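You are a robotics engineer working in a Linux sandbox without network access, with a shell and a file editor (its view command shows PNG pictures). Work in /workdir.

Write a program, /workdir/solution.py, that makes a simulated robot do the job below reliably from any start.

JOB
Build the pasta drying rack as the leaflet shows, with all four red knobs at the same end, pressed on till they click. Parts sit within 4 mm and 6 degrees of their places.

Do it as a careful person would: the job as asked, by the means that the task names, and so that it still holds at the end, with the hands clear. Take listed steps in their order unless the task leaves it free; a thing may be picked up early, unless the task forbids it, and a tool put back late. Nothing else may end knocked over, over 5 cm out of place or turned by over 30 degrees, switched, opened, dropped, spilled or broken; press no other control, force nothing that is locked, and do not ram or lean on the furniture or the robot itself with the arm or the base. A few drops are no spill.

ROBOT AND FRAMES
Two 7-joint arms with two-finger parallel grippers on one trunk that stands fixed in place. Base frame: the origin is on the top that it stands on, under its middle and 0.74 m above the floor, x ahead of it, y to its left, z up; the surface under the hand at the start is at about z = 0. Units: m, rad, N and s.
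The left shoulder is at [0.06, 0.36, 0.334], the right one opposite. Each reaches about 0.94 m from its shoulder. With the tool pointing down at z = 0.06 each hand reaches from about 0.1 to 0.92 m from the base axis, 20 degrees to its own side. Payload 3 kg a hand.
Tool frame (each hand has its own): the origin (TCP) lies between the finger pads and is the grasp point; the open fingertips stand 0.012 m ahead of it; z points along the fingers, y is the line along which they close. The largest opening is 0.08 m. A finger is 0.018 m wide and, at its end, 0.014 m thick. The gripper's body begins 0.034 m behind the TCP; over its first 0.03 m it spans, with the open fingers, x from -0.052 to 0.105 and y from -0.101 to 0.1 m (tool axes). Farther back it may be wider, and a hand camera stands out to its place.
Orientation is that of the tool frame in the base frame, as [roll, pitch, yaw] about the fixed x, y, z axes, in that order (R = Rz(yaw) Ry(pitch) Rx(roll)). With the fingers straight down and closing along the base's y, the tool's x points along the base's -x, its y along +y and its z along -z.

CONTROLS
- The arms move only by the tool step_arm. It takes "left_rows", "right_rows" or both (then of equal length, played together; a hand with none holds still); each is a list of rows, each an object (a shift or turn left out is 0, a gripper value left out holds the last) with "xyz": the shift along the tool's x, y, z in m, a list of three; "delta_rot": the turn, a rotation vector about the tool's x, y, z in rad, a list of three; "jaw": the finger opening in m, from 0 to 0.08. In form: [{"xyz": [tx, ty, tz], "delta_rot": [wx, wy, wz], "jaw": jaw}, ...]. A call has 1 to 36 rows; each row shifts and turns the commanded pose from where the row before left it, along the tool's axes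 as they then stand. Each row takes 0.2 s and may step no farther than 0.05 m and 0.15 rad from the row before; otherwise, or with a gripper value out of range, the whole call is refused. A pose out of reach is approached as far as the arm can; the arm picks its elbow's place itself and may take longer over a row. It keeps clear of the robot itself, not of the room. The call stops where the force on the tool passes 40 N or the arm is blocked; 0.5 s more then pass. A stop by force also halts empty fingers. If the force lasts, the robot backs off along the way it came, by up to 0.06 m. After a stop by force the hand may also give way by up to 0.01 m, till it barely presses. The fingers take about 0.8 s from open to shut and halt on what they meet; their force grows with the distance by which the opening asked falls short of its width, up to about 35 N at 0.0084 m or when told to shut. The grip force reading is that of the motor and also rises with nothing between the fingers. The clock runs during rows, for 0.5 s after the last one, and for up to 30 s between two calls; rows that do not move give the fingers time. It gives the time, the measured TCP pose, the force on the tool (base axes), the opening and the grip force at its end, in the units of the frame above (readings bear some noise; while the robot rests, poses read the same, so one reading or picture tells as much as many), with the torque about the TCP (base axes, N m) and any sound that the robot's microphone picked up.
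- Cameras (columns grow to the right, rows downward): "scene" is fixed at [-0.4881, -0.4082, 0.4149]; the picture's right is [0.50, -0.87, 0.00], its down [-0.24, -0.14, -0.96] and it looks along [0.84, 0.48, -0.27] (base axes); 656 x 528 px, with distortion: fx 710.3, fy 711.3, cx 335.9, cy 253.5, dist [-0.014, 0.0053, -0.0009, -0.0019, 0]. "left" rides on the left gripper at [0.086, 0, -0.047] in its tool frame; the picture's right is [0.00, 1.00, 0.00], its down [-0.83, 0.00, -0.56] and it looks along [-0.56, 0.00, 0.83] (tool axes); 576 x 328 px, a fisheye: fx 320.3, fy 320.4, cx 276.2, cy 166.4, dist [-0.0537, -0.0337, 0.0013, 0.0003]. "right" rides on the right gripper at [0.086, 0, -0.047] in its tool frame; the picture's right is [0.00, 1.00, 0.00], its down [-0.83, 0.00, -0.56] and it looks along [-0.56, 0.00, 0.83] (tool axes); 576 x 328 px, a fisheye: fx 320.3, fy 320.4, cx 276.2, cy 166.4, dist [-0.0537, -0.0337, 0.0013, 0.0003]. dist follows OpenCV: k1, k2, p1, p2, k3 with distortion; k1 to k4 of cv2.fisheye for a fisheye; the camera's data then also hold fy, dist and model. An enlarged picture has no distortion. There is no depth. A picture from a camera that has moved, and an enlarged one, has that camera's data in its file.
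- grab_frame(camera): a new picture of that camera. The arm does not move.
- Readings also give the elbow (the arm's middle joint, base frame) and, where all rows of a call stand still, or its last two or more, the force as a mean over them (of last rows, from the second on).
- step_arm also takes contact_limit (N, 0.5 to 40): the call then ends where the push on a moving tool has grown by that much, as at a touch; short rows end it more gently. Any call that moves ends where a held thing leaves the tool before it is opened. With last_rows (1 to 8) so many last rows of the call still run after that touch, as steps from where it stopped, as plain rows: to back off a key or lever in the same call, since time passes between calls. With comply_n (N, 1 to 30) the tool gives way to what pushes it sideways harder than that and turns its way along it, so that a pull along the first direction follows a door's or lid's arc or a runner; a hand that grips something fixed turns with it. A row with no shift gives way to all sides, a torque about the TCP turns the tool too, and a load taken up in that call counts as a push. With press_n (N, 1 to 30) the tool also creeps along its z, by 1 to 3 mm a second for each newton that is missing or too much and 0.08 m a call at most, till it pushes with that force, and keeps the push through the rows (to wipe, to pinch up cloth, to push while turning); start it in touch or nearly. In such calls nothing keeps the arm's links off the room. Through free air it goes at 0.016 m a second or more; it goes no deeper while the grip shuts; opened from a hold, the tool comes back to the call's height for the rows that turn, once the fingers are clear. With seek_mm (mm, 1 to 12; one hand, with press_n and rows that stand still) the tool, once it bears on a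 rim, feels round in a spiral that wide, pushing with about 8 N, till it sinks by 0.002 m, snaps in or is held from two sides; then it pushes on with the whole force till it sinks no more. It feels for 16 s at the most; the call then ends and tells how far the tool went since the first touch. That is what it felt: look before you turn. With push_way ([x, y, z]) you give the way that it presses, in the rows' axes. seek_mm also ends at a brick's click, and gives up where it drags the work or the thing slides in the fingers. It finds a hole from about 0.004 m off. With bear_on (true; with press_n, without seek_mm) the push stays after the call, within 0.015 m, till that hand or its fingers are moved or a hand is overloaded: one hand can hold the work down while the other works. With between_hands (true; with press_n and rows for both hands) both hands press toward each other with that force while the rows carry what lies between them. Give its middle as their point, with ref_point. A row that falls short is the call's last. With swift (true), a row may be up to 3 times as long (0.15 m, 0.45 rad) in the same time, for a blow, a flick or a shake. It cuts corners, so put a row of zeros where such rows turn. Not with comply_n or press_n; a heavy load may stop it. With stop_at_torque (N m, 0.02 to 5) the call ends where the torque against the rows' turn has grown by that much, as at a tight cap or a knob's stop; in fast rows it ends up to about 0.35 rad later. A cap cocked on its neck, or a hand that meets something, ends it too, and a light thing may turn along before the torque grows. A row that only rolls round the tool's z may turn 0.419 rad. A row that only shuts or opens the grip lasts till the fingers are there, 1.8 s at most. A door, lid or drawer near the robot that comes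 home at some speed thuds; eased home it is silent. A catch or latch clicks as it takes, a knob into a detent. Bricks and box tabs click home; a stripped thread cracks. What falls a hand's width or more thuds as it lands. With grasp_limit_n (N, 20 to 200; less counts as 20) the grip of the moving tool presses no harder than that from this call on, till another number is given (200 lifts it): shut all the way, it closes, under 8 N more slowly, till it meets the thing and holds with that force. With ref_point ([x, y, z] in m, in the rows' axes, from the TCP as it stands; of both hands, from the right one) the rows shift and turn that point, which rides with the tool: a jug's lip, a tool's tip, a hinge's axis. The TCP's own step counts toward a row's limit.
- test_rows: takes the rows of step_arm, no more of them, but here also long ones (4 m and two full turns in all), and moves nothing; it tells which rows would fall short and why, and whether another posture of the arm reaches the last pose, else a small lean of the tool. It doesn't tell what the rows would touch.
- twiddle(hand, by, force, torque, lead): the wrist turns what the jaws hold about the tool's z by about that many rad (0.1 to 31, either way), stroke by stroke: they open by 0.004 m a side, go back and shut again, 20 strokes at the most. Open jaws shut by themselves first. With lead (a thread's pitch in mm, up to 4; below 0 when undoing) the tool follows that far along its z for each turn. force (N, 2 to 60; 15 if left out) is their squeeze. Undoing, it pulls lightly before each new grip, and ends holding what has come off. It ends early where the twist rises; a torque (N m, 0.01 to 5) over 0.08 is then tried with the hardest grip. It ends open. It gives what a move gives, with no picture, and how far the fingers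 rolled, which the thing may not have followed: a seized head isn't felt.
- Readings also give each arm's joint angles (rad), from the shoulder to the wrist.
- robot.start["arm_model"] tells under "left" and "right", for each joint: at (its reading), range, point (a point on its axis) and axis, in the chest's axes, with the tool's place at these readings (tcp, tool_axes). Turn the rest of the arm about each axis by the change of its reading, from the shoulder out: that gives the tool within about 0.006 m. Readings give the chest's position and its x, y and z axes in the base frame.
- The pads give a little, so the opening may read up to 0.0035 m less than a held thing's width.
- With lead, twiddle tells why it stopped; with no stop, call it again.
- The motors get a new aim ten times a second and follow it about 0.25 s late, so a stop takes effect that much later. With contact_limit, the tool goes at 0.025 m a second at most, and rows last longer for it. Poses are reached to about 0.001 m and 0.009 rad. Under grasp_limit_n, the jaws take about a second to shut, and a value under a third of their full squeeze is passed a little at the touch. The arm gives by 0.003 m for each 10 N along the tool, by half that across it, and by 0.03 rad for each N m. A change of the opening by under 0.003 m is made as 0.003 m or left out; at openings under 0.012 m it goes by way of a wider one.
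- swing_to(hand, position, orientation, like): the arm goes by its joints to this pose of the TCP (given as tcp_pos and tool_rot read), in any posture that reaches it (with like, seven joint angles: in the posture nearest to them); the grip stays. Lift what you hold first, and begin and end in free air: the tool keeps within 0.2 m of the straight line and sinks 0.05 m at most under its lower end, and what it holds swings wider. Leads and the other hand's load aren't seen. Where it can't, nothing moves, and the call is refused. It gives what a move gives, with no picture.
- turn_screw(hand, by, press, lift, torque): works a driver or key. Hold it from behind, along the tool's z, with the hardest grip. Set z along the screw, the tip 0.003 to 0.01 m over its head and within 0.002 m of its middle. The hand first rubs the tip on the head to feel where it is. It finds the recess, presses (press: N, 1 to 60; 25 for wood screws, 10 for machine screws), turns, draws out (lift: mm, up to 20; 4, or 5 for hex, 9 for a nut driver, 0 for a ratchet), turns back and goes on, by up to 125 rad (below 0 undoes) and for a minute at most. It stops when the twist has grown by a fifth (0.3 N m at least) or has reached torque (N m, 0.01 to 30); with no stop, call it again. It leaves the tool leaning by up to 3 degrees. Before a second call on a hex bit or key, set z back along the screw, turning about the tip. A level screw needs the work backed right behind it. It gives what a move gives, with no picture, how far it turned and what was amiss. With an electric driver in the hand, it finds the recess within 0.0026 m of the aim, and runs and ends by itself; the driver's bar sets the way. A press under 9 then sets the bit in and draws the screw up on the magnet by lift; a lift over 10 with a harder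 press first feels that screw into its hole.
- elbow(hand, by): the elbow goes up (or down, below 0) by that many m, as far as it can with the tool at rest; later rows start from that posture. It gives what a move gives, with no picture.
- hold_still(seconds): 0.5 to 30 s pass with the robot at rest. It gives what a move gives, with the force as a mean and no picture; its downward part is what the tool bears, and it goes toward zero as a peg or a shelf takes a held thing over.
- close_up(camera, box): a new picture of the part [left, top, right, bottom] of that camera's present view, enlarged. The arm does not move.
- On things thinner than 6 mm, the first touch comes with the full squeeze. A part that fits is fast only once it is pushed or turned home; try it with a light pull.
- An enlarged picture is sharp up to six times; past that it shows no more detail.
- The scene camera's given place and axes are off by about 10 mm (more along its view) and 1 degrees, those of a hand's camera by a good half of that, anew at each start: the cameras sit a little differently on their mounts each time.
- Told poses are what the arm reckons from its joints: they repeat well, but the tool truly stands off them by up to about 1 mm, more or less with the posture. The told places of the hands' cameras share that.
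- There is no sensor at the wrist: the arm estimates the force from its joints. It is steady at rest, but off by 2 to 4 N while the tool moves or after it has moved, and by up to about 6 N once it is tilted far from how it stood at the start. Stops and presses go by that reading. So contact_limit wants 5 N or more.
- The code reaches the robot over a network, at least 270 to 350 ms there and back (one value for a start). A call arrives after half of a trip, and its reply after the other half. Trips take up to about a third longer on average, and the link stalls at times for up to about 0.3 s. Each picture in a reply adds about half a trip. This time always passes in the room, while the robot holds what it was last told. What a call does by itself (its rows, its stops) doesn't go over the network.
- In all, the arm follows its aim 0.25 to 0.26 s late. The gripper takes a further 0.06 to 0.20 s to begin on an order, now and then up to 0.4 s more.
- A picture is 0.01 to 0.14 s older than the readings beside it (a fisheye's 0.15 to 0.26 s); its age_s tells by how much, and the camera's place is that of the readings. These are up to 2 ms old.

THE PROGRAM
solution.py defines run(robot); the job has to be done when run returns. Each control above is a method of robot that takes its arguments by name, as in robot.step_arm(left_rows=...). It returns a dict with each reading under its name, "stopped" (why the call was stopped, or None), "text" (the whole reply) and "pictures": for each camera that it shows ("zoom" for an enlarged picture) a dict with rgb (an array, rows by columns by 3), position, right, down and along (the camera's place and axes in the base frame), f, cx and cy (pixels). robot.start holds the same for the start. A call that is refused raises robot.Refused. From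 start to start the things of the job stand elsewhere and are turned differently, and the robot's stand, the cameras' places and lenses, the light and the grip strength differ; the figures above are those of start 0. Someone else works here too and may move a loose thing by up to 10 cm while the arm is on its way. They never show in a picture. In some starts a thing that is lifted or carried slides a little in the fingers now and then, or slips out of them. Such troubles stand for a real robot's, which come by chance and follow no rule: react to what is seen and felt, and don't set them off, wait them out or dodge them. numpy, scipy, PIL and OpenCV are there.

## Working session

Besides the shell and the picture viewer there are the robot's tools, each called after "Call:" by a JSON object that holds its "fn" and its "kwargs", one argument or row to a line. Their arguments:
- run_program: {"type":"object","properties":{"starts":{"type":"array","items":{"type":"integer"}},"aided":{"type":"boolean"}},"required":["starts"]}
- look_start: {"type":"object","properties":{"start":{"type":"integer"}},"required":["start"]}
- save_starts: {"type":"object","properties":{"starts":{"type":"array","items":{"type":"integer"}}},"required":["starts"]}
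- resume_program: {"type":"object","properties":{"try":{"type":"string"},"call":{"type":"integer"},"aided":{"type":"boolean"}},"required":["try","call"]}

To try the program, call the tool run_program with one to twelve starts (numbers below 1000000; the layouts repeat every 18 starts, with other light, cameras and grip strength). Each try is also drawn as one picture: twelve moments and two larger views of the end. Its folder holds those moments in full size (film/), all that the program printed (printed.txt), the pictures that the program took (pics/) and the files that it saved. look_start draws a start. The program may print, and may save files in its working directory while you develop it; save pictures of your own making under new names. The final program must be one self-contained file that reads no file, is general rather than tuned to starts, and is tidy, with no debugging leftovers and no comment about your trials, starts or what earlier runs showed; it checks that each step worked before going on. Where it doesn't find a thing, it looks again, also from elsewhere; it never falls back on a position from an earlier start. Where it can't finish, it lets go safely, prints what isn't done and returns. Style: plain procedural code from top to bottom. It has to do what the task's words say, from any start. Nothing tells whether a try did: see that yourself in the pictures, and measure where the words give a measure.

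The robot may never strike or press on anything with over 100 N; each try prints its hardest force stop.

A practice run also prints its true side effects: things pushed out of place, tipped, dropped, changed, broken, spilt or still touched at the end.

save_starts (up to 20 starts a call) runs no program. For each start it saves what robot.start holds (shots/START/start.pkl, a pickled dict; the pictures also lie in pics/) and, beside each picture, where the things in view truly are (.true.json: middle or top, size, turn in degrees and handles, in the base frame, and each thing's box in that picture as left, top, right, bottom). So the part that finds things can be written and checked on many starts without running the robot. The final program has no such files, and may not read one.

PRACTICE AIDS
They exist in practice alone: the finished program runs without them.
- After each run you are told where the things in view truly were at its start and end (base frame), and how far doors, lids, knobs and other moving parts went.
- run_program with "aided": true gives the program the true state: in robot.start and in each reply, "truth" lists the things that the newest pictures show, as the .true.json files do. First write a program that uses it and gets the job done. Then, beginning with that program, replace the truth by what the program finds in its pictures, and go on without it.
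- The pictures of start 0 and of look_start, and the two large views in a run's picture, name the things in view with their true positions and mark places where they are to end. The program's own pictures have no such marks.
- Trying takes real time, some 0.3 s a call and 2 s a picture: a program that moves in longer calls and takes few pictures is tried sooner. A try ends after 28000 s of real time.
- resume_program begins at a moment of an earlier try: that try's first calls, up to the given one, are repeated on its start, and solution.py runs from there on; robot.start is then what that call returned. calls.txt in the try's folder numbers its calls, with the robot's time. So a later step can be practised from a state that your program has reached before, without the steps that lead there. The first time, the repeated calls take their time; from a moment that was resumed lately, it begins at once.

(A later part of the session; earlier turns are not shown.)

Call:
{"fn": "run_program", "kwargs": {
  "starts": [74,75,79,85,87,88,84,89,72,76,78,82],
  "aided": true
}}

```text
start 74: the program ran to its end; ended at 2144 s after 913 calls; force stops 0; side effects: none; picture: runs/030_start74/film.png
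truly, at the start (base frame, m): pasta rack base middle [0.237, -0.005, 0.019], turned 51.0 degrees; flour tray middle [0.393, -0.261, 0.018], turned -94.0 degrees; rack upright middle [0.315, -0.362, 0.094], turned -94.0 degrees; rack upright middle [0.31, -0.427, 0.094], turned -94.0 degrees; drying rod middle [0.242, 0.364, 0.027], turned 168.0 degrees; drying rod middle [0.291, 0.354, 0.027], turned 168.0 degrees; drying rod middle [0.34, 0.343, 0.027], turned 168.0 degrees; drying rod middle [0.389, 0.332, 0.027], turned -12.0 degrees; rod knob middle [0.242, -0.211, 0.021], turned -5.0 degrees; rod knob middle [0.237, -0.271, 0.021], turned -5.0 degrees; rod knob middle [0.301, -0.216, 0.021], turned -5.0 degrees; rod knob middle [0.297, -0.276, 0.021], turned -5.0 degrees; pasta rack leaflet middle [0.582, 0.263, 0.133], turned -88.0 degrees; upright board middle [0.319, -0.318, 0.015], turned -94.0 degrees; gingham napkin middle [0.326, -0.618, 0.021], its own corners [[0.291, -0.567, 0.0], [0.237, -0.638, 0.0], [0.437, -0.716, 0.0], [0.397, -0.549, 0.0]], 32% lying open
truly, at the end (base frame, m): pasta rack base middle [0.37, 0.036, 0.019], turned 90.0 degrees; flour tray middle [0.371, 0.037, 0.04], turned -90.0 degrees; rack upright middle [0.37, -0.055, 0.094], turned -90.0 degrees; rack upright middle [0.37, 0.126, 0.094], turned 90.0 degrees; drying rod middle [0.436, 0.037, 0.159], turned 180.0 degrees; drying rod middle [0.393, 0.037, 0.159], turned -180.0 degrees; drying rod middle [0.348, 0.038, 0.159], turned -180.0 degrees; drying rod middle [0.304, 0.038, 0.159], turned -180.0 degrees; rod knob middle [0.393, -0.072, 0.159], turned 0.0 degrees; rod knob middle [0.436, -0.072, 0.159], turned 0.0 degrees; rod knob middle [0.304, -0.071, 0.159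], turned -180.0 degrees; rod knob middle [0.348, -0.072, 0.159], turned 0.0 degrees; gingham napkin middle [0.326, -0.618, 0.021], its own corners [[0.291, -0.567, 0.0], [0.237, -0.638, 0.0], [0.437, -0.716, 0.0], [0.397, -0.549, 0.0]], 32% lying open; rod board middle [0.316, 0.348, 0.014], turned -102.0 degrees; upright board middle [0.322, -0.318, 0.015], turned -95.0 degrees; pasta rack leaflet middle [0.582, 0.263, 0.133], turned -88.0 degrees
Setback: the upright slipped out of the fingers.
Setback: the upright could not be carried over.
Setback: the upright did not go down its slot.
Setback: the upright could not be carried over.
Setback: the upright slipped out of the fingers.
Setback: the upright could not be carried over.
Setback: the knob has been moved.
The rack is built.

start 75: the program ran to its end; ended at 2063 s after 907 calls; force stops 0; side effects: none; picture: runs/030_start75/film.png
truly, at the start (base frame, m): pasta rack base middle [0.229, -0.007, 0.019], turned -105.0 degrees; flour tray middle [0.403, -0.28, 0.018], turned 160.0 degrees; rack upright middle [0.304, -0.363, 0.094], turned -89.0 degrees; rack upright middle [0.305, -0.428, 0.094], turned -89.0 degrees; drying rod middle [0.257, 0.328, 0.027], turned -173.0 degrees; drying rod middle [0.307, 0.334, 0.027], turned -173.0 degrees; drying rod middle [0.357, 0.341, 0.027], turned -173.0 degrees; drying rod middle [0.406, 0.347, 0.027], turned 7.0 degrees; rod knob middle [0.216, -0.22, 0.021], turned 1.0 degrees; rod knob middle [0.217, -0.28, 0.021], turned 1.0 degrees; rod knob middle [0.276, -0.218, 0.021], turned 1.0 degrees; rod knob middle [0.277, -0.278, 0.021], turned 1.0 degrees; pasta rack leaflet middle [0.606, 0.233, 0.133], turned -89.0 degrees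; upright board middle [0.303, -0.318, 0.015], turned -89.0 degrees; gingham napkin middle [0.326, -0.618, 0.021], its own corners [[0.291, -0.567, 0.0], [0.237, -0.638, 0.0], [0.437, -0.716, 0.0], [0.397, -0.549, 0.0]], 32% lying open
truly, at the end (base frame, m): pasta rack base middle [0.371, 0.035, 0.019], turned -90.0 degrees; flour tray middle [0.371, 0.034, 0.04], turned 91.0 degrees; rack upright middle [0.371, -0.055, 0.094], turned 91.0 degrees; rack upright middle [0.371, 0.125, 0.094], turned 90.0 degrees; drying rod middle [0.436, 0.037, 0.159], turned -180.0 degrees; drying rod middle [0.393, 0.037, 0.159], turned 180.0 degrees; drying rod middle [0.349, 0.036, 0.159], turned -180.0 degrees; drying rod middle [0.305, 0.037, 0.159], turned -180.0 degrees; rod knob middle [0.392, -0.072, 0.159], turned 180.0 degrees; rod knob middle [0.437, -0.073, 0.159], turned -180.0 degrees; rod knob middle [0.305, -0.072, 0.159], turned 0.0 degrees; rod knob middle [0.349, -0.073, 0.159], turned -180.0 degrees; gingham napkin middle [0.326, -0.618, 0.021], its own corners [[0.291, -0.567, 0.0], [0.237, -0.638, 0.0], [0.437, -0.716, 0.0], [0.397, -0.549, 0.0]], 32% lying open; rod board middle [0.332, 0.338, 0.014], turned -83.0 degrees; upright board middle [0.303, -0.318, 0.015], turned -89.0 degrees; pasta rack leaflet middle [0.606, 0.233, 0.133], turned -89.0 degrees
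Setback: the base did not follow the hand.
Setback: the knob slipped out of the fingers.
Setback: the knob could not be carried over.
Setback: the knob slipped out of the fingers.
The rack is built.

start 79: the program ran to its end; ended at 1410 s after 664 calls; force stops 0; side effects: none; picture: runs/030_start79/film.png
truly, at the start (base frame, m): pasta rack base middle [0.258, 0.034, 0.019], turned 0.0 degrees; flour tray middle [0.434, -0.143, 0.018], turned 45.0 degrees; rack upright middle [0.321, -0.25, 0.094], turned -93.0 degrees; rack upright middle [0.318, -0.315, 0.094], turned -93.0 degrees; drying rod middle [0.242, 0.335, 0.027], turned -178.0 degrees; drying rod middle [0.292, 0.337, 0.027], turned -178.0 degrees; drying rod middle [0.343, 0.339, 0.027], turned -178.0 degrees; drying rod middle [0.392, 0.34, 0.027], turned 2.0 degrees; rod knob middle [0.243, -0.101, 0.021], turned -3.0 degrees; rod knob middle [0.24, -0.16, 0.021], turned -3.0 degrees; rod knob middle [0.303, -0.104, 0.021], turned -3.0 degrees; rod knob middle [0.3, -0.163, 0.021], turned -3.0 degrees; pasta rack leaflet middle [0.567, 0.323, 0.133], turned -84.0 degrees; rod board middle [0.317, 0.338, 0.014], turned -88.0 degrees; upright board middle [0.323, -0.205, 0.015], turned -93.0 degrees
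truly, at the end (base frame, m): pasta rack base middle [0.411, 0.07, 0.019], turned 90.0 degrees; flour tray middle [0.41, 0.071, 0.04], turned 90.0 degrees; rack upright middle [0.411, 0.159, 0.094], turned -90.0 degrees; rack upright middle [0.411, -0.019, 0.094], turned -90.0 degrees; drying rod middle [0.477, 0.071, 0.159], turned 0.0 degrees; drying rod middle [0.433, 0.072, 0.159], turned -180.0 degrees; drying rod middle [0.388, 0.072, 0.159], turned 180.0 degrees; drying rod middle [0.345, 0.072, 0.159], turned 180.0 degrees; rod knob middle [0.389, -0.037, 0.159], turned 0.0 degrees; rod knob middle [0.477, -0.038, 0.159], turned 0.0 degrees; rod knob middle [0.346, -0.037, 0.159], turned 0.0 degrees; rod knob middle [0.433, -0.037, 0.159], turned 0.0 degrees; gingham napkin middle [0.326, -0.518, 0.021], its own corners [[0.291, -0.467, 0.0], [0.237, -0.538, 0.0], [0.437, -0.616, 0.0], [0.397, -0.449, 0.0]], 32% lying open; pasta rack leaflet middle [0.567, 0.323, 0.133], turned -84.0 degrees; rod board middle [0.318, 0.338, 0.014], turned -88.0 degrees
Setback: the base did not follow the hand.
The rack is built.

start 85: the program ran to its end; ended at 2202 s after 949 calls; force stops 0; side effects: none; picture: runs/030_start85/film.png
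truly, at the start (base frame, m): pasta rack base middle [0.241, -0.017, 0.019], turned 144.0 degrees; flour tray middle [0.408, -0.242, 0.018], turned -24.0 degrees; rack upright middle [0.33, -0.349, 0.094], turned -85.0 degrees; rack upright middle [0.335, -0.414, 0.094], turned -85.0 degrees; drying rod middle [0.253, 0.299, 0.027], turned 178.0 degrees; drying rod middle [0.304, 0.297, 0.027], turned 178.0 degrees; drying rod middle [0.354, 0.295, 0.027], turned 178.0 degrees; drying rod middle [0.404, 0.293, 0.027], turned -2.0 degrees; rod knob middle [0.233, -0.212, 0.021], turned 5.0 degrees; rod knob middle [0.238, -0.272, 0.021], turned 5.0 degrees; rod knob middle [0.292, -0.207, 0.021], turned 5.0 degrees; rod knob middle [0.298, -0.266, 0.021], turned 5.0 degrees; pasta rack leaflet middle [0.574, 0.194, 0.133], turned -89.0 degrees; gingham napkin middle [0.326, -0.618, 0.021], its own corners [[0.291, -0.567, 0.0], [0.237, -0.638, 0.0], [0.437, -0.716, 0.0], [0.397, -0.549, 0.0]], 32% lying open; upright board middle [0.326, -0.304, 0.015], turned -85.0 degrees; rod board middle [0.329, 0.296, 0.014], turned -92.0 degrees
truly, at the end (base frame, m): pasta rack base middle [0.371, 0.005, 0.019], turned 90.0 degrees; flour tray middle [0.371, 0.005, 0.04], turned -89.0 degrees; rack upright middle [0.371, -0.085, 0.094], turned 91.0 degrees; rack upright middle [0.37, 0.093, 0.094], turned 90.0 degrees; drying rod middle [0.437, 0.007, 0.159], turned 1.0 degrees; drying rod middle [0.392, 0.004, 0.159], turned -180.0 degrees; drying rod middle [0.349, 0.005, 0.159], turned -179.0 degrees; drying rod middle [0.304, 0.004, 0.159], turned -180.0 degrees; rod knob middle [0.393, -0.105, 0.159], turned 1.0 degrees; rod knob middle [0.438, -0.102, 0.159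], turned 1.0 degrees; rod knob middle [0.305, -0.105, 0.159], turned 1.0 degrees; rod knob middle [0.35, -0.104, 0.159], turned 1.0 degrees; gingham napkin middle [0.326, -0.618, 0.021], its own corners [[0.291, -0.567, 0.0], [0.237, -0.638, 0.0], [0.437, -0.716, 0.0], [0.397, -0.549, 0.0]], 32% lying open; upright board middle [0.328, -0.304, 0.015], turned -85.0 degrees; rod board middle [0.329, 0.296, 0.014], turned -92.0 degrees; pasta rack leaflet middle [0.574, 0.194, 0.133], turned -89.0 degrees
Setback: the tray slipped out of the fingers.
Setback: the rod could not be carried over.
Setback: the rod is not to be made out in the fingers.
Setback: the left fingers met something.
Setback: the knob slipped out of the fingers.
The rack is built.

start 87: the program ran to its end; ended at 1493 s after 701 calls; force stops 0; side effects: none; picture: runs/030_start87/film.png
truly, at the start (base frame, m): pasta rack base middle [0.339, -0.02, 0.019], turned 0.0 degrees; flour tray middle [0.432, -0.208, 0.018], turned -73.0 degrees; rack upright middle [0.326, -0.301, 0.094], turned -100.0 degrees; rack upright middle [0.315, -0.365, 0.094], turned -100.0 degrees; drying rod middle [0.257, 0.364, 0.027], turned -164.0 degrees; drying rod middle [0.306, 0.378, 0.027], turned -164.0 degrees; drying rod middle [0.355, 0.392, 0.027], turned -164.0 degrees; drying rod middle [0.402, 0.406, 0.027], turned 16.0 degrees; rod knob middle [0.266, -0.144, 0.021], turned -10.0 degrees; rod knob middle [0.256, -0.203, 0.021], turned -10.0 degrees; rod knob middle [0.326, -0.154, 0.021], turned -10.0 degrees; rod knob middle [0.316, -0.213, 0.021], turned -10.0 degrees; pasta rack leaflet middle [0.597, 0.302, 0.133], turned -93.0 degrees; upright board middle [0.334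, -0.256, 0.015], turned -100.0 degrees; gingham napkin middle [0.326, -0.568, 0.021], its own corners [[0.291, -0.517, 0.0], [0.237, -0.588, 0.0], [0.437, -0.666, 0.0], [0.397, -0.499, 0.0]], 32% lying open
truly, at the end (base frame, m): pasta rack base middle [0.37, 0.059, 0.019], turned -90.0 degrees; flour tray middle [0.369, 0.06, 0.04], turned -91.0 degrees; rack upright middle [0.37, 0.149, 0.094], turned -90.0 degrees; rack upright middle [0.37, -0.03, 0.094], turned -90.0 degrees; drying rod middle [0.435, 0.062, 0.159], turned 0.0 degrees; drying rod middle [0.392, 0.062, 0.159], turned -180.0 degrees; drying rod middle [0.348, 0.062, 0.159], turned -180.0 degrees; drying rod middle [0.304, 0.062, 0.159], turned 180.0 degrees; rod knob middle [0.348, -0.047, 0.159], turned 0.0 degrees; rod knob middle [0.435, -0.047, 0.159], turned 180.0 degrees; rod knob middle [0.304, -0.047, 0.159], turned 0.0 degrees; rod knob middle [0.392, -0.047, 0.159], turned -180.0 degrees; gingham napkin middle [0.326, -0.568, 0.021], its own corners [[0.291, -0.517, 0.0], [0.237, -0.588, 0.0], [0.437, -0.666, 0.0], [0.397, -0.499, 0.0]], 32% lying open; rod board middle [0.33, 0.385, 0.014], turned -74.0 degrees; pasta rack leaflet middle [0.597, 0.302, 0.133], turned -93.0 degrees; upright board middle [0.334, -0.256, 0.015], turned -100.0 degrees
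The rack is built.

start 88: the program ran to its end; ended at 1541 s after 685 calls; force stops 0; side effects: none; picture: runs/030_start88/film.png
truly, at the start (base frame, m): pasta rack base middle [0.228, -0.006, 0.019], turned -1.0 degrees; flour tray middle [0.446, -0.198, 0.018], turned -15.0 degrees; rack upright middle [0.387, -0.362, 0.094], turned -84.0 degrees; rack upright middle [0.394, -0.426, 0.094], turned -84.0 degrees; drying rod middle [0.251, 0.367, 0.027], turned 153.0 degrees; drying rod middle [0.296, 0.345, 0.027], turned 153.0 degrees; drying rod middle [0.341, 0.322, 0.027], turned 153.0 degrees; drying rod middle [0.385, 0.299, 0.027], turned -27.0 degrees; rod knob middle [0.288, -0.227, 0.021], turned 6.0 degrees; rod knob middle [0.294, -0.286, 0.021], turned 6.0 degrees; rod knob middle [0.347, -0.22, 0.021], turned 6.0 degrees; rod knob middle [0.354, -0.28, 0.021], turned 6.0 degrees; upright board middle [0.383, -0.317, 0.015], turned -84.0 degrees; pasta rack leaflet middle [0.602, 0.263, 0.133], turned -92.0 degrees
truly, at the end (base frame, m): pasta rack base middle [0.37, 0.004, 0.019], turned 90.0 degrees; flour tray middle [0.371, 0.003, 0.04], turned 91.0 degrees; rack upright middle [0.371, -0.086, 0.094], turned 91.0 degrees; rack upright middle [0.37, 0.094, 0.094], turned 91.0 degrees; drying rod middle [0.437, 0.006, 0.159], turned -180.0 degrees; drying rod middle [0.392, 0.006, 0.159], turned 180.0 degrees; drying rod middle [0.348, 0.005, 0.159], turned -180.0 degrees; drying rod middle [0.304, 0.005, 0.159], turned -180.0 degrees; rod knob middle [0.392, -0.103, 0.159], turned 0.0 degrees; rod knob middle [0.437, -0.103, 0.159], turned 0.0 degrees; rod knob middle [0.305, -0.104, 0.159], turned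 0.0 degrees; rod knob middle [0.349, -0.104, 0.159], turned 0.0 degrees; gingham napkin middle [0.326, -0.618, 0.021], its own corners [[0.291, -0.567, 0.0], [0.237, -0.638, 0.0], [0.437, -0.716, 0.0], [0.397, -0.549, 0.0]], 32% lying open; upright board middle [0.383, -0.317, 0.015], turned -84.0 degrees; rod board middle [0.318, 0.333, 0.014], turned -117.0 degrees; pasta rack leaflet middle [0.602, 0.263, 0.133], turned -92.0 degrees
The rack is built.

start 84: the program ran to its end; ended at 1483 s after 687 calls; force stops 0; side effects: none; picture: runs/030_start84/film.png
truly, at the start (base frame, m): pasta rack base middle [0.246, 0.094, 0.019], turned -175.0 degrees; flour tray middle [0.432, -0.103, 0.018], turned -49.0 degrees; rack upright middle [0.329, -0.258, 0.094], turned -86.0 degrees; rack upright middle [0.334, -0.323, 0.094], turned -86.0 degrees; drying rod middle [0.258, 0.348, 0.027], turned -171.0 degrees; drying rod middle [0.308, 0.355, 0.027], turned -171.0 degrees; drying rod middle [0.358, 0.363, 0.027], turned -171.0 degrees; drying rod middle [0.407, 0.371, 0.027], turned 9.0 degrees; rod knob middle [0.233, -0.12, 0.021], turned 4.0 degrees; rod knob middle [0.238, -0.18, 0.021], turned 4.0 degrees; rod knob middle [0.293, -0.115, 0.021], turned 4.0 degrees; rod knob middle [0.297, -0.175, 0.021], turned 4.0 degrees; pasta rack leaflet middle [0.607, 0.304, 0.133], turned -88.0 degrees; upright board middle [0.325, -0.213, 0.015], turned -86.0 degrees
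truly, at the end (base frame, m): pasta rack base middle [0.379, 0.09, 0.019], turned 100.0 degrees; flour tray middle [0.379, 0.089, 0.04], turned 101.0 degrees; rack upright middle [0.363, 0.178, 0.094], turned 101.0 degrees; rack upright middle [0.396, 0.001, 0.094], turned 101.0 degrees; drying rod middle [0.444, 0.104, 0.159], turned -169.0 degrees; drying rod middle [0.401, 0.097, 0.159], turned -169.0 degrees; drying rod middle [0.358, 0.087, 0.159], turned -170.0 degrees; drying rod middle [0.314, 0.08, 0.159], turned -169.0 degrees; rod knob middle [0.421, -0.011, 0.159], turned 11.0 degrees; rod knob middle [0.464, -0.003, 0.159], turned 11.0 degrees; rod knob middle [0.334, -0.027, 0.159], turned 11.0 degrees; rod knob middle [0.377, -0.02, 0.159], turned 11.0 degrees; gingham napkin middle [0.326, -0.518, 0.021], its own corners [[0.291, -0.467, 0.0], [0.237, -0.538, 0.0], [0.437, -0.616, 0.0], [0.397, -0.449, 0.0]], 32% lying open; rod board middle [0.332, 0.359, 0.014], turned -81.0 degrees; pasta rack leaflet middle [0.607, 0.304, 0.133], turned -88.0 degrees
The rack is built.

start 89: the program ran to its end; ended at 819 s after 341 calls; force stops 0; side effects: none; picture: runs/030_start89/film.png
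truly, at the start (base frame, m): pasta rack base middle [0.215, 0.112, 0.019], turned 165.0 degrees; flour tray middle [0.411, -0.115, 0.018], turned -107.0 degrees; rack upright middle [0.302, -0.258, 0.094], turned -94.0 degrees; rack upright middle [0.297, -0.323, 0.094], turned -94.0 degrees; drying rod middle [0.221, 0.39, 0.027], turned -179.0 degrees; drying rod middle [0.272, 0.391, 0.027], turned -179.0 degrees; drying rod middle [0.322, 0.392, 0.027], turned -179.0 degrees; drying rod middle [0.372, 0.393, 0.027], turned 1.0 degrees; rod knob middle [0.226, -0.108, 0.021], turned -4.0 degrees; rod knob middle [0.222, -0.168, 0.021], turned -4.0 degrees; rod knob middle [0.286, -0.112, 0.021], turned -4.0 degrees; rod knob middle [0.282, -0.171, 0.021], turned -4.0 degrees; pasta rack leaflet middle [0.544, 0.343, 0.133], turned -95.0 degrees; rod board middle [0.297, 0.391, 0.014], turned -89.0 degrees
truly, at the end (base frame, m): pasta rack base middle [0.338, 0.104, 0.019], turned 84.0 degrees; flour tray middle [0.338, 0.104, 0.04], turned -96.0 degrees; rack upright middle [0.347, 0.191, 0.094], turned -96.0 degrees; rack upright middle [0.341, 0.02, 0.107], turned -96.0 degrees; drying rod middle [0.221, 0.39, 0.027], turned -179.0 degrees; drying rod middle [0.272, 0.391, 0.027], turned -179.0 degrees; drying rod middle [0.322, 0.392, 0.027], turned -179.0 degrees; drying rod middle [0.282, 0.136, 0.151], turned 148.0 degrees; rod knob middle [0.226, -0.108, 0.021], turned -4.0 degrees; rod knob middle [0.222, -0.168, 0.021], turned -4.0 degrees; rod knob middle [0.286, -0.112, 0.021], turned -4.0 degrees; rod knob middle [0.282, -0.171, 0.021], turned -4.0 degrees; pasta rack leaflet middle [0.544, 0.343, 0.133], turned -95.0 degrees; gingham napkin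 middle [0.326, -0.518, 0.021], its own corners [[0.291, -0.467, 0.0], [0.237, -0.538, 0.0], [0.437, -0.616, 0.0], [0.397, -0.449, 0.0]], 32% lying open; rod board middle [0.297, 0.391, 0.014], turned -89.0 degrees
Setback: the rod missed its hole.
Setback: the upright is not where it was.
Setback: the upright is not where it was.
Setback: the upright is not where it was.
Setback: the upright is not where it was.
Setback: the upright is not where it was.
Setback: the upright is not where it was.
Setback: the upright is not where it was.
Setback: the upright is not where it was.
Giving up, as 9 tries have failed. Not done: rod 1, rod 2, rod 3, rod 4, knob 1, knob 2, knob 3, knob 4, truing up.

start 72: the program ran to its end; ended at 1491 s after 675 calls; force stops 0; side effects: none; picture: runs/030_start72/film.png
truly, at the start (base frame, m): pasta rack base middle [0.238, 0.144, 0.019], turned 61.0 degrees; flour tray middle [0.372, -0.082, 0.018], turned 171.0 degrees; rack upright middle [0.278, -0.21, 0.094], turned -90.0 degrees; rack upright middle [0.278, -0.275, 0.094], turned -90.0 degrees; drying rod middle [0.196, 0.512, 0.027], turned -178.0 degrees; drying rod middle [0.246, 0.514, 0.027], turned -178.0 degrees; drying rod middle [0.297, 0.515, 0.027], turned -178.0 degrees; drying rod middle [0.346, 0.517, 0.027], turned 2.0 degrees; rod knob middle [0.193, -0.065, 0.021], turned 0.0 degrees; rod knob middle [0.193, -0.125, 0.021], turned 0.0 degrees; rod knob middle [0.253, -0.065, 0.021], turned 0.0 degrees; rod knob middle [0.253, -0.125, 0.021], turned 0.0 degrees; pasta rack leaflet middle [0.547, 0.342, 0.133], turned -95.0 degrees; rod board middle [0.271, 0.514, 0.014], turned -88.0 degrees; upright board middle [0.278, -0.165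, 0.015], turned -90.0 degrees
truly, at the end (base frame, m): pasta rack base middle [0.36, 0.12, 0.019], turned 90.0 degrees; flour tray middle [0.361, 0.12, 0.04], turned -89.0 degrees; rack upright middle [0.36, 0.21, 0.094], turned 90.0 degrees; rack upright middle [0.36, 0.03, 0.094], turned 91.0 degrees; drying rod middle [0.426, 0.122, 0.159], turned -180.0 degrees; drying rod middle [0.382, 0.122, 0.159], turned -180.0 degrees; drying rod middle [0.338, 0.122, 0.159], turned 180.0 degrees; drying rod middle [0.294, 0.121, 0.159], turned -180.0 degrees; rod knob middle [0.338, 0.013, 0.159], turned 0.0 degrees; rod knob middle [0.426, 0.013, 0.159], turned 0.0 degrees; rod knob middle [0.295, 0.012, 0.159], turned 0.0 degrees; rod knob middle [0.382, 0.013, 0.159], turned 0.0 degrees; pasta rack leaflet middle [0.547, 0.342, 0.133], turned -95.0 degrees; gingham napkin middle [0.276, -0.468, 0.021], its own corners [[0.241, -0.417, 0.0], [0.187, -0.488, 0.0], [0.387, -0.566, 0.0], [0.347, -0.399, 0.0]], 32% lying open; rod board middle [0.272, 0.514, 0.014], turned -88.0 degrees
Setback: the knob has been moved.
The rack is built.

start 76: the program ran to its end; ended at 1378 s after 657 calls; force stops 0; side effects: none; picture: runs/030_start76/film.png
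truly, at the start (base frame, m): pasta rack base middle [0.256, 0.102, 0.019], turned 174.0 degrees; flour tray middle [0.424, -0.093, 0.018], turned -141.0 degrees; rack upright middle [0.342, -0.242, 0.094], turned -86.0 degrees; rack upright middle [0.347, -0.307, 0.094], turned -86.0 degrees; drying rod middle [0.229, 0.418, 0.027], turned -179.0 degrees; drying rod middle [0.28, 0.419, 0.027], turned -179.0 degrees; drying rod middle [0.33, 0.42, 0.027], turned -179.0 degrees; drying rod middle [0.38, 0.422, 0.027], turned 1.0 degrees; rod knob middle [0.246, -0.104, 0.021], turned 4.0 degrees; rod knob middle [0.251, -0.164, 0.021], turned 4.0 degrees; rod knob middle [0.306, -0.099, 0.021], turned 4.0 degrees; rod knob middle [0.311, -0.159, 0.021], turned 4.0 degrees; pasta rack leaflet middle [0.543, 0.317, 0.133], turned -90.0 degrees; upright board middle [0.339, -0.197, 0.015], turned -86.0 degrees
truly, at the end (base frame, m): pasta rack base middle [0.35, 0.11, 0.019], turned 90.0 degrees; flour tray middle [0.351, 0.109, 0.04], turned 90.0 degrees; rack upright middle [0.35, 0.2, 0.094], turned 91.0 degrees; rack upright middle [0.35, 0.02, 0.094], turned 91.0 degrees; drying rod middle [0.416, 0.113, 0.159], turned 180.0 degrees; drying rod middle [0.372, 0.112, 0.159], turned -180.0 degrees; drying rod middle [0.328, 0.112, 0.159], turned -180.0 degrees; drying rod middle [0.283, 0.112, 0.159], turned 180.0 degrees; rod knob middle [0.372, 0.003, 0.159], turned 0.0 degrees; rod knob middle [0.416, 0.004, 0.159], turned 0.0 degrees; rod knob middle [0.283, 0.003, 0.159], turned 0.0 degrees; rod knob middle [0.329, 0.003, 0.159], turned 0.0 degrees; gingham napkin middle [0.326, -0.518, 0.021], its own corners [[0.291, -0.467, 0.0], [0.237, -0.538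, 0.0], [0.436, -0.616, 0.0], [0.397, -0.449, 0.0]], 32% lying open; pasta rack leaflet middle [0.543, 0.317, 0.133], turned -90.0 degrees; rod board middle [0.304, 0.42, 0.014], turned -88.0 degrees
The rack is built.

start 78: the program ran to its end; ended at 1423 s after 671 calls; force stops 0; side effects: none; picture: runs/030_start78/film.png
truly, at the start (base frame, m): pasta rack base middle [0.243, 0.104, 0.019], turned 42.0 degrees; flour tray middle [0.418, -0.16, 0.018], turned -132.0 degrees; rack upright middle [0.354, -0.252, 0.094], turned -78.0 degrees; rack upright middle [0.367, -0.316, 0.094], turned -78.0 degrees; drying rod middle [0.227, 0.412, 0.027], turned -168.0 degrees; drying rod middle [0.276, 0.423, 0.027], turned -168.0 degrees; drying rod middle [0.326, 0.433, 0.027], turned -168.0 degrees; drying rod middle [0.374, 0.444, 0.027], turned 12.0 degrees; rod knob middle [0.241, -0.127, 0.021], turned 12.0 degrees; rod knob middle [0.253, -0.186, 0.021], turned 12.0 degrees; rod knob middle [0.3, -0.115, 0.021], turned 12.0 degrees; rod knob middle [0.312, -0.174, 0.021], turned 12.0 degrees; pasta rack leaflet middle [0.579, 0.34, 0.133], turned -86.0 degrees; upright board middle [0.345, -0.208, 0.015], turned -78.0 degrees
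truly, at the end (base frame, m): pasta rack base middle [0.37, 0.112, 0.019], turned 90.0 degrees; flour tray middle [0.369, 0.113, 0.04], turned -90.0 degrees; rack upright middle [0.37, 0.202, 0.094], turned 90.0 degrees; rack upright middle [0.369, 0.022, 0.094], turned 90.0 degrees; drying rod middle [0.436, 0.114, 0.159], turned 180.0 degrees; drying rod middle [0.392, 0.115, 0.159], turned 180.0 degrees; drying rod middle [0.347, 0.114, 0.159], turned 180.0 degrees; drying rod middle [0.303, 0.113, 0.159], turned 180.0 degrees; rod knob middle [0.391, 0.006, 0.159], turned 0.0 degrees; rod knob middle [0.436, 0.005, 0.159], turned 0.0 degrees; rod knob middle [0.303, 0.004, 0.159], turned 0.0 degrees; rod knob middle [0.347, 0.005, 0.159], turned 0.0 degrees; gingham napkin middle [0.326, -0.518, 0.021], its own corners [[0.291, -0.467, 0.0], [0.237, -0.538, 0.0], [0.437, -0.616, 0.0], [0.397, -0.449, 0.0]], 32% lying open; pasta rack leaflet middle [0.579, 0.34, 0.133], turned -86.0 degrees; rod board middle [0.301, 0.428, 0.014], turned -78.0 degrees
Setback: the base did not follow the hand.
The rack is built.

start 82: the program ran to its end; ended at 1151 s after 477 calls; force stops 0; side effects: none; picture: runs/030_start82/film.png
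truly, at the start (base frame, m): pasta rack base middle [0.136, 0.159, 0.019], turned 180.0 degrees; flour tray middle [0.354, -0.048, 0.018], turned -121.0 degrees; rack upright middle [0.271, -0.214, 0.094], turned -89.0 degrees; rack upright middle [0.272, -0.279, 0.094], turned -89.0 degrees; drying rod middle [0.194, 0.472, 0.027], turned -175.0 degrees; drying rod middle [0.244, 0.477, 0.027], turned -175.0 degrees; drying rod middle [0.295, 0.481, 0.027], turned -175.0 degrees; drying rod middle [0.344, 0.485, 0.027], turned 5.0 degrees; rod knob middle [0.183, -0.071, 0.021], turned 1.0 degrees; rod knob middle [0.184, -0.131, 0.021], turned 1.0 degrees; rod knob middle [0.243, -0.07, 0.021], turned 1.0 degrees; rod knob middle [0.244, -0.13, 0.021], turned 1.0 degrees; pasta rack leaflet middle [0.553, 0.433, 0.133], turned -90.0 degrees; rod board middle [0.269, 0.479, 0.014], turned -85.0 degrees; upright board middle [0.27, -0.169, 0.015], turned -89.0 degrees
truly, at the end (base frame, m): pasta rack base middle [0.359, 0.18, 0.019], turned -90.0 degrees; flour tray middle [0.359, 0.182, 0.04], turned -90.0 degrees; rack upright middle [0.41, 0.249, 0.097], turned 85.0 degrees; rack upright middle [0.362, 0.093, 0.095], turned 90.0 degrees; drying rod middle [0.194, 0.472, 0.027], turned -175.0 degrees; drying rod middle [0.394, 0.313, 0.099], turned -148.0 degrees; drying rod middle [0.352, 0.179, 0.153], turned -170.0 degrees; drying rod middle [0.311, 0.181, 0.145], turned -47.0 degrees; rod knob middle [0.183, -0.071, 0.021], turned 1.0 degrees; rod knob middle [0.184, -0.131, 0.021], turned 1.0 degrees; rod knob middle [0.243, -0.07, 0.021], turned 1.0 degrees; rod knob middle [0.244, -0.13, 0.021], turned 1.0 degrees; pasta rack leaflet middle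 [0.553, 0.433, 0.133], turned -90.0 degrees; gingham napkin middle [0.276, -0.468, 0.021], its own corners [[0.241, -0.417, 0.0], [0.187, -0.488, 0.0], [0.387, -0.566, 0.0], [0.347, -0.399, 0.0]], 32% lying open; rod board middle [0.269, 0.479, 0.014], turned -85.0 degrees
Setback: the tray slipped out of the fingers.
Setback: the rod has come out of the upright.
Setback: the upright is not where it was.
Setback: the upright is not where it was.
Setback: the upright is not where it was.
Setback: the upright is not where it was.
Setback: the upright is not where it was.
Setback: the upright is not where it was.
Setback: the upright is not where it was.
Setback: the upright is not where it was.
Giving up, as 9 tries have failed. Not done: rod 3, rod 4, knob 1, knob 2, knob 3, knob 4, truing up.
```

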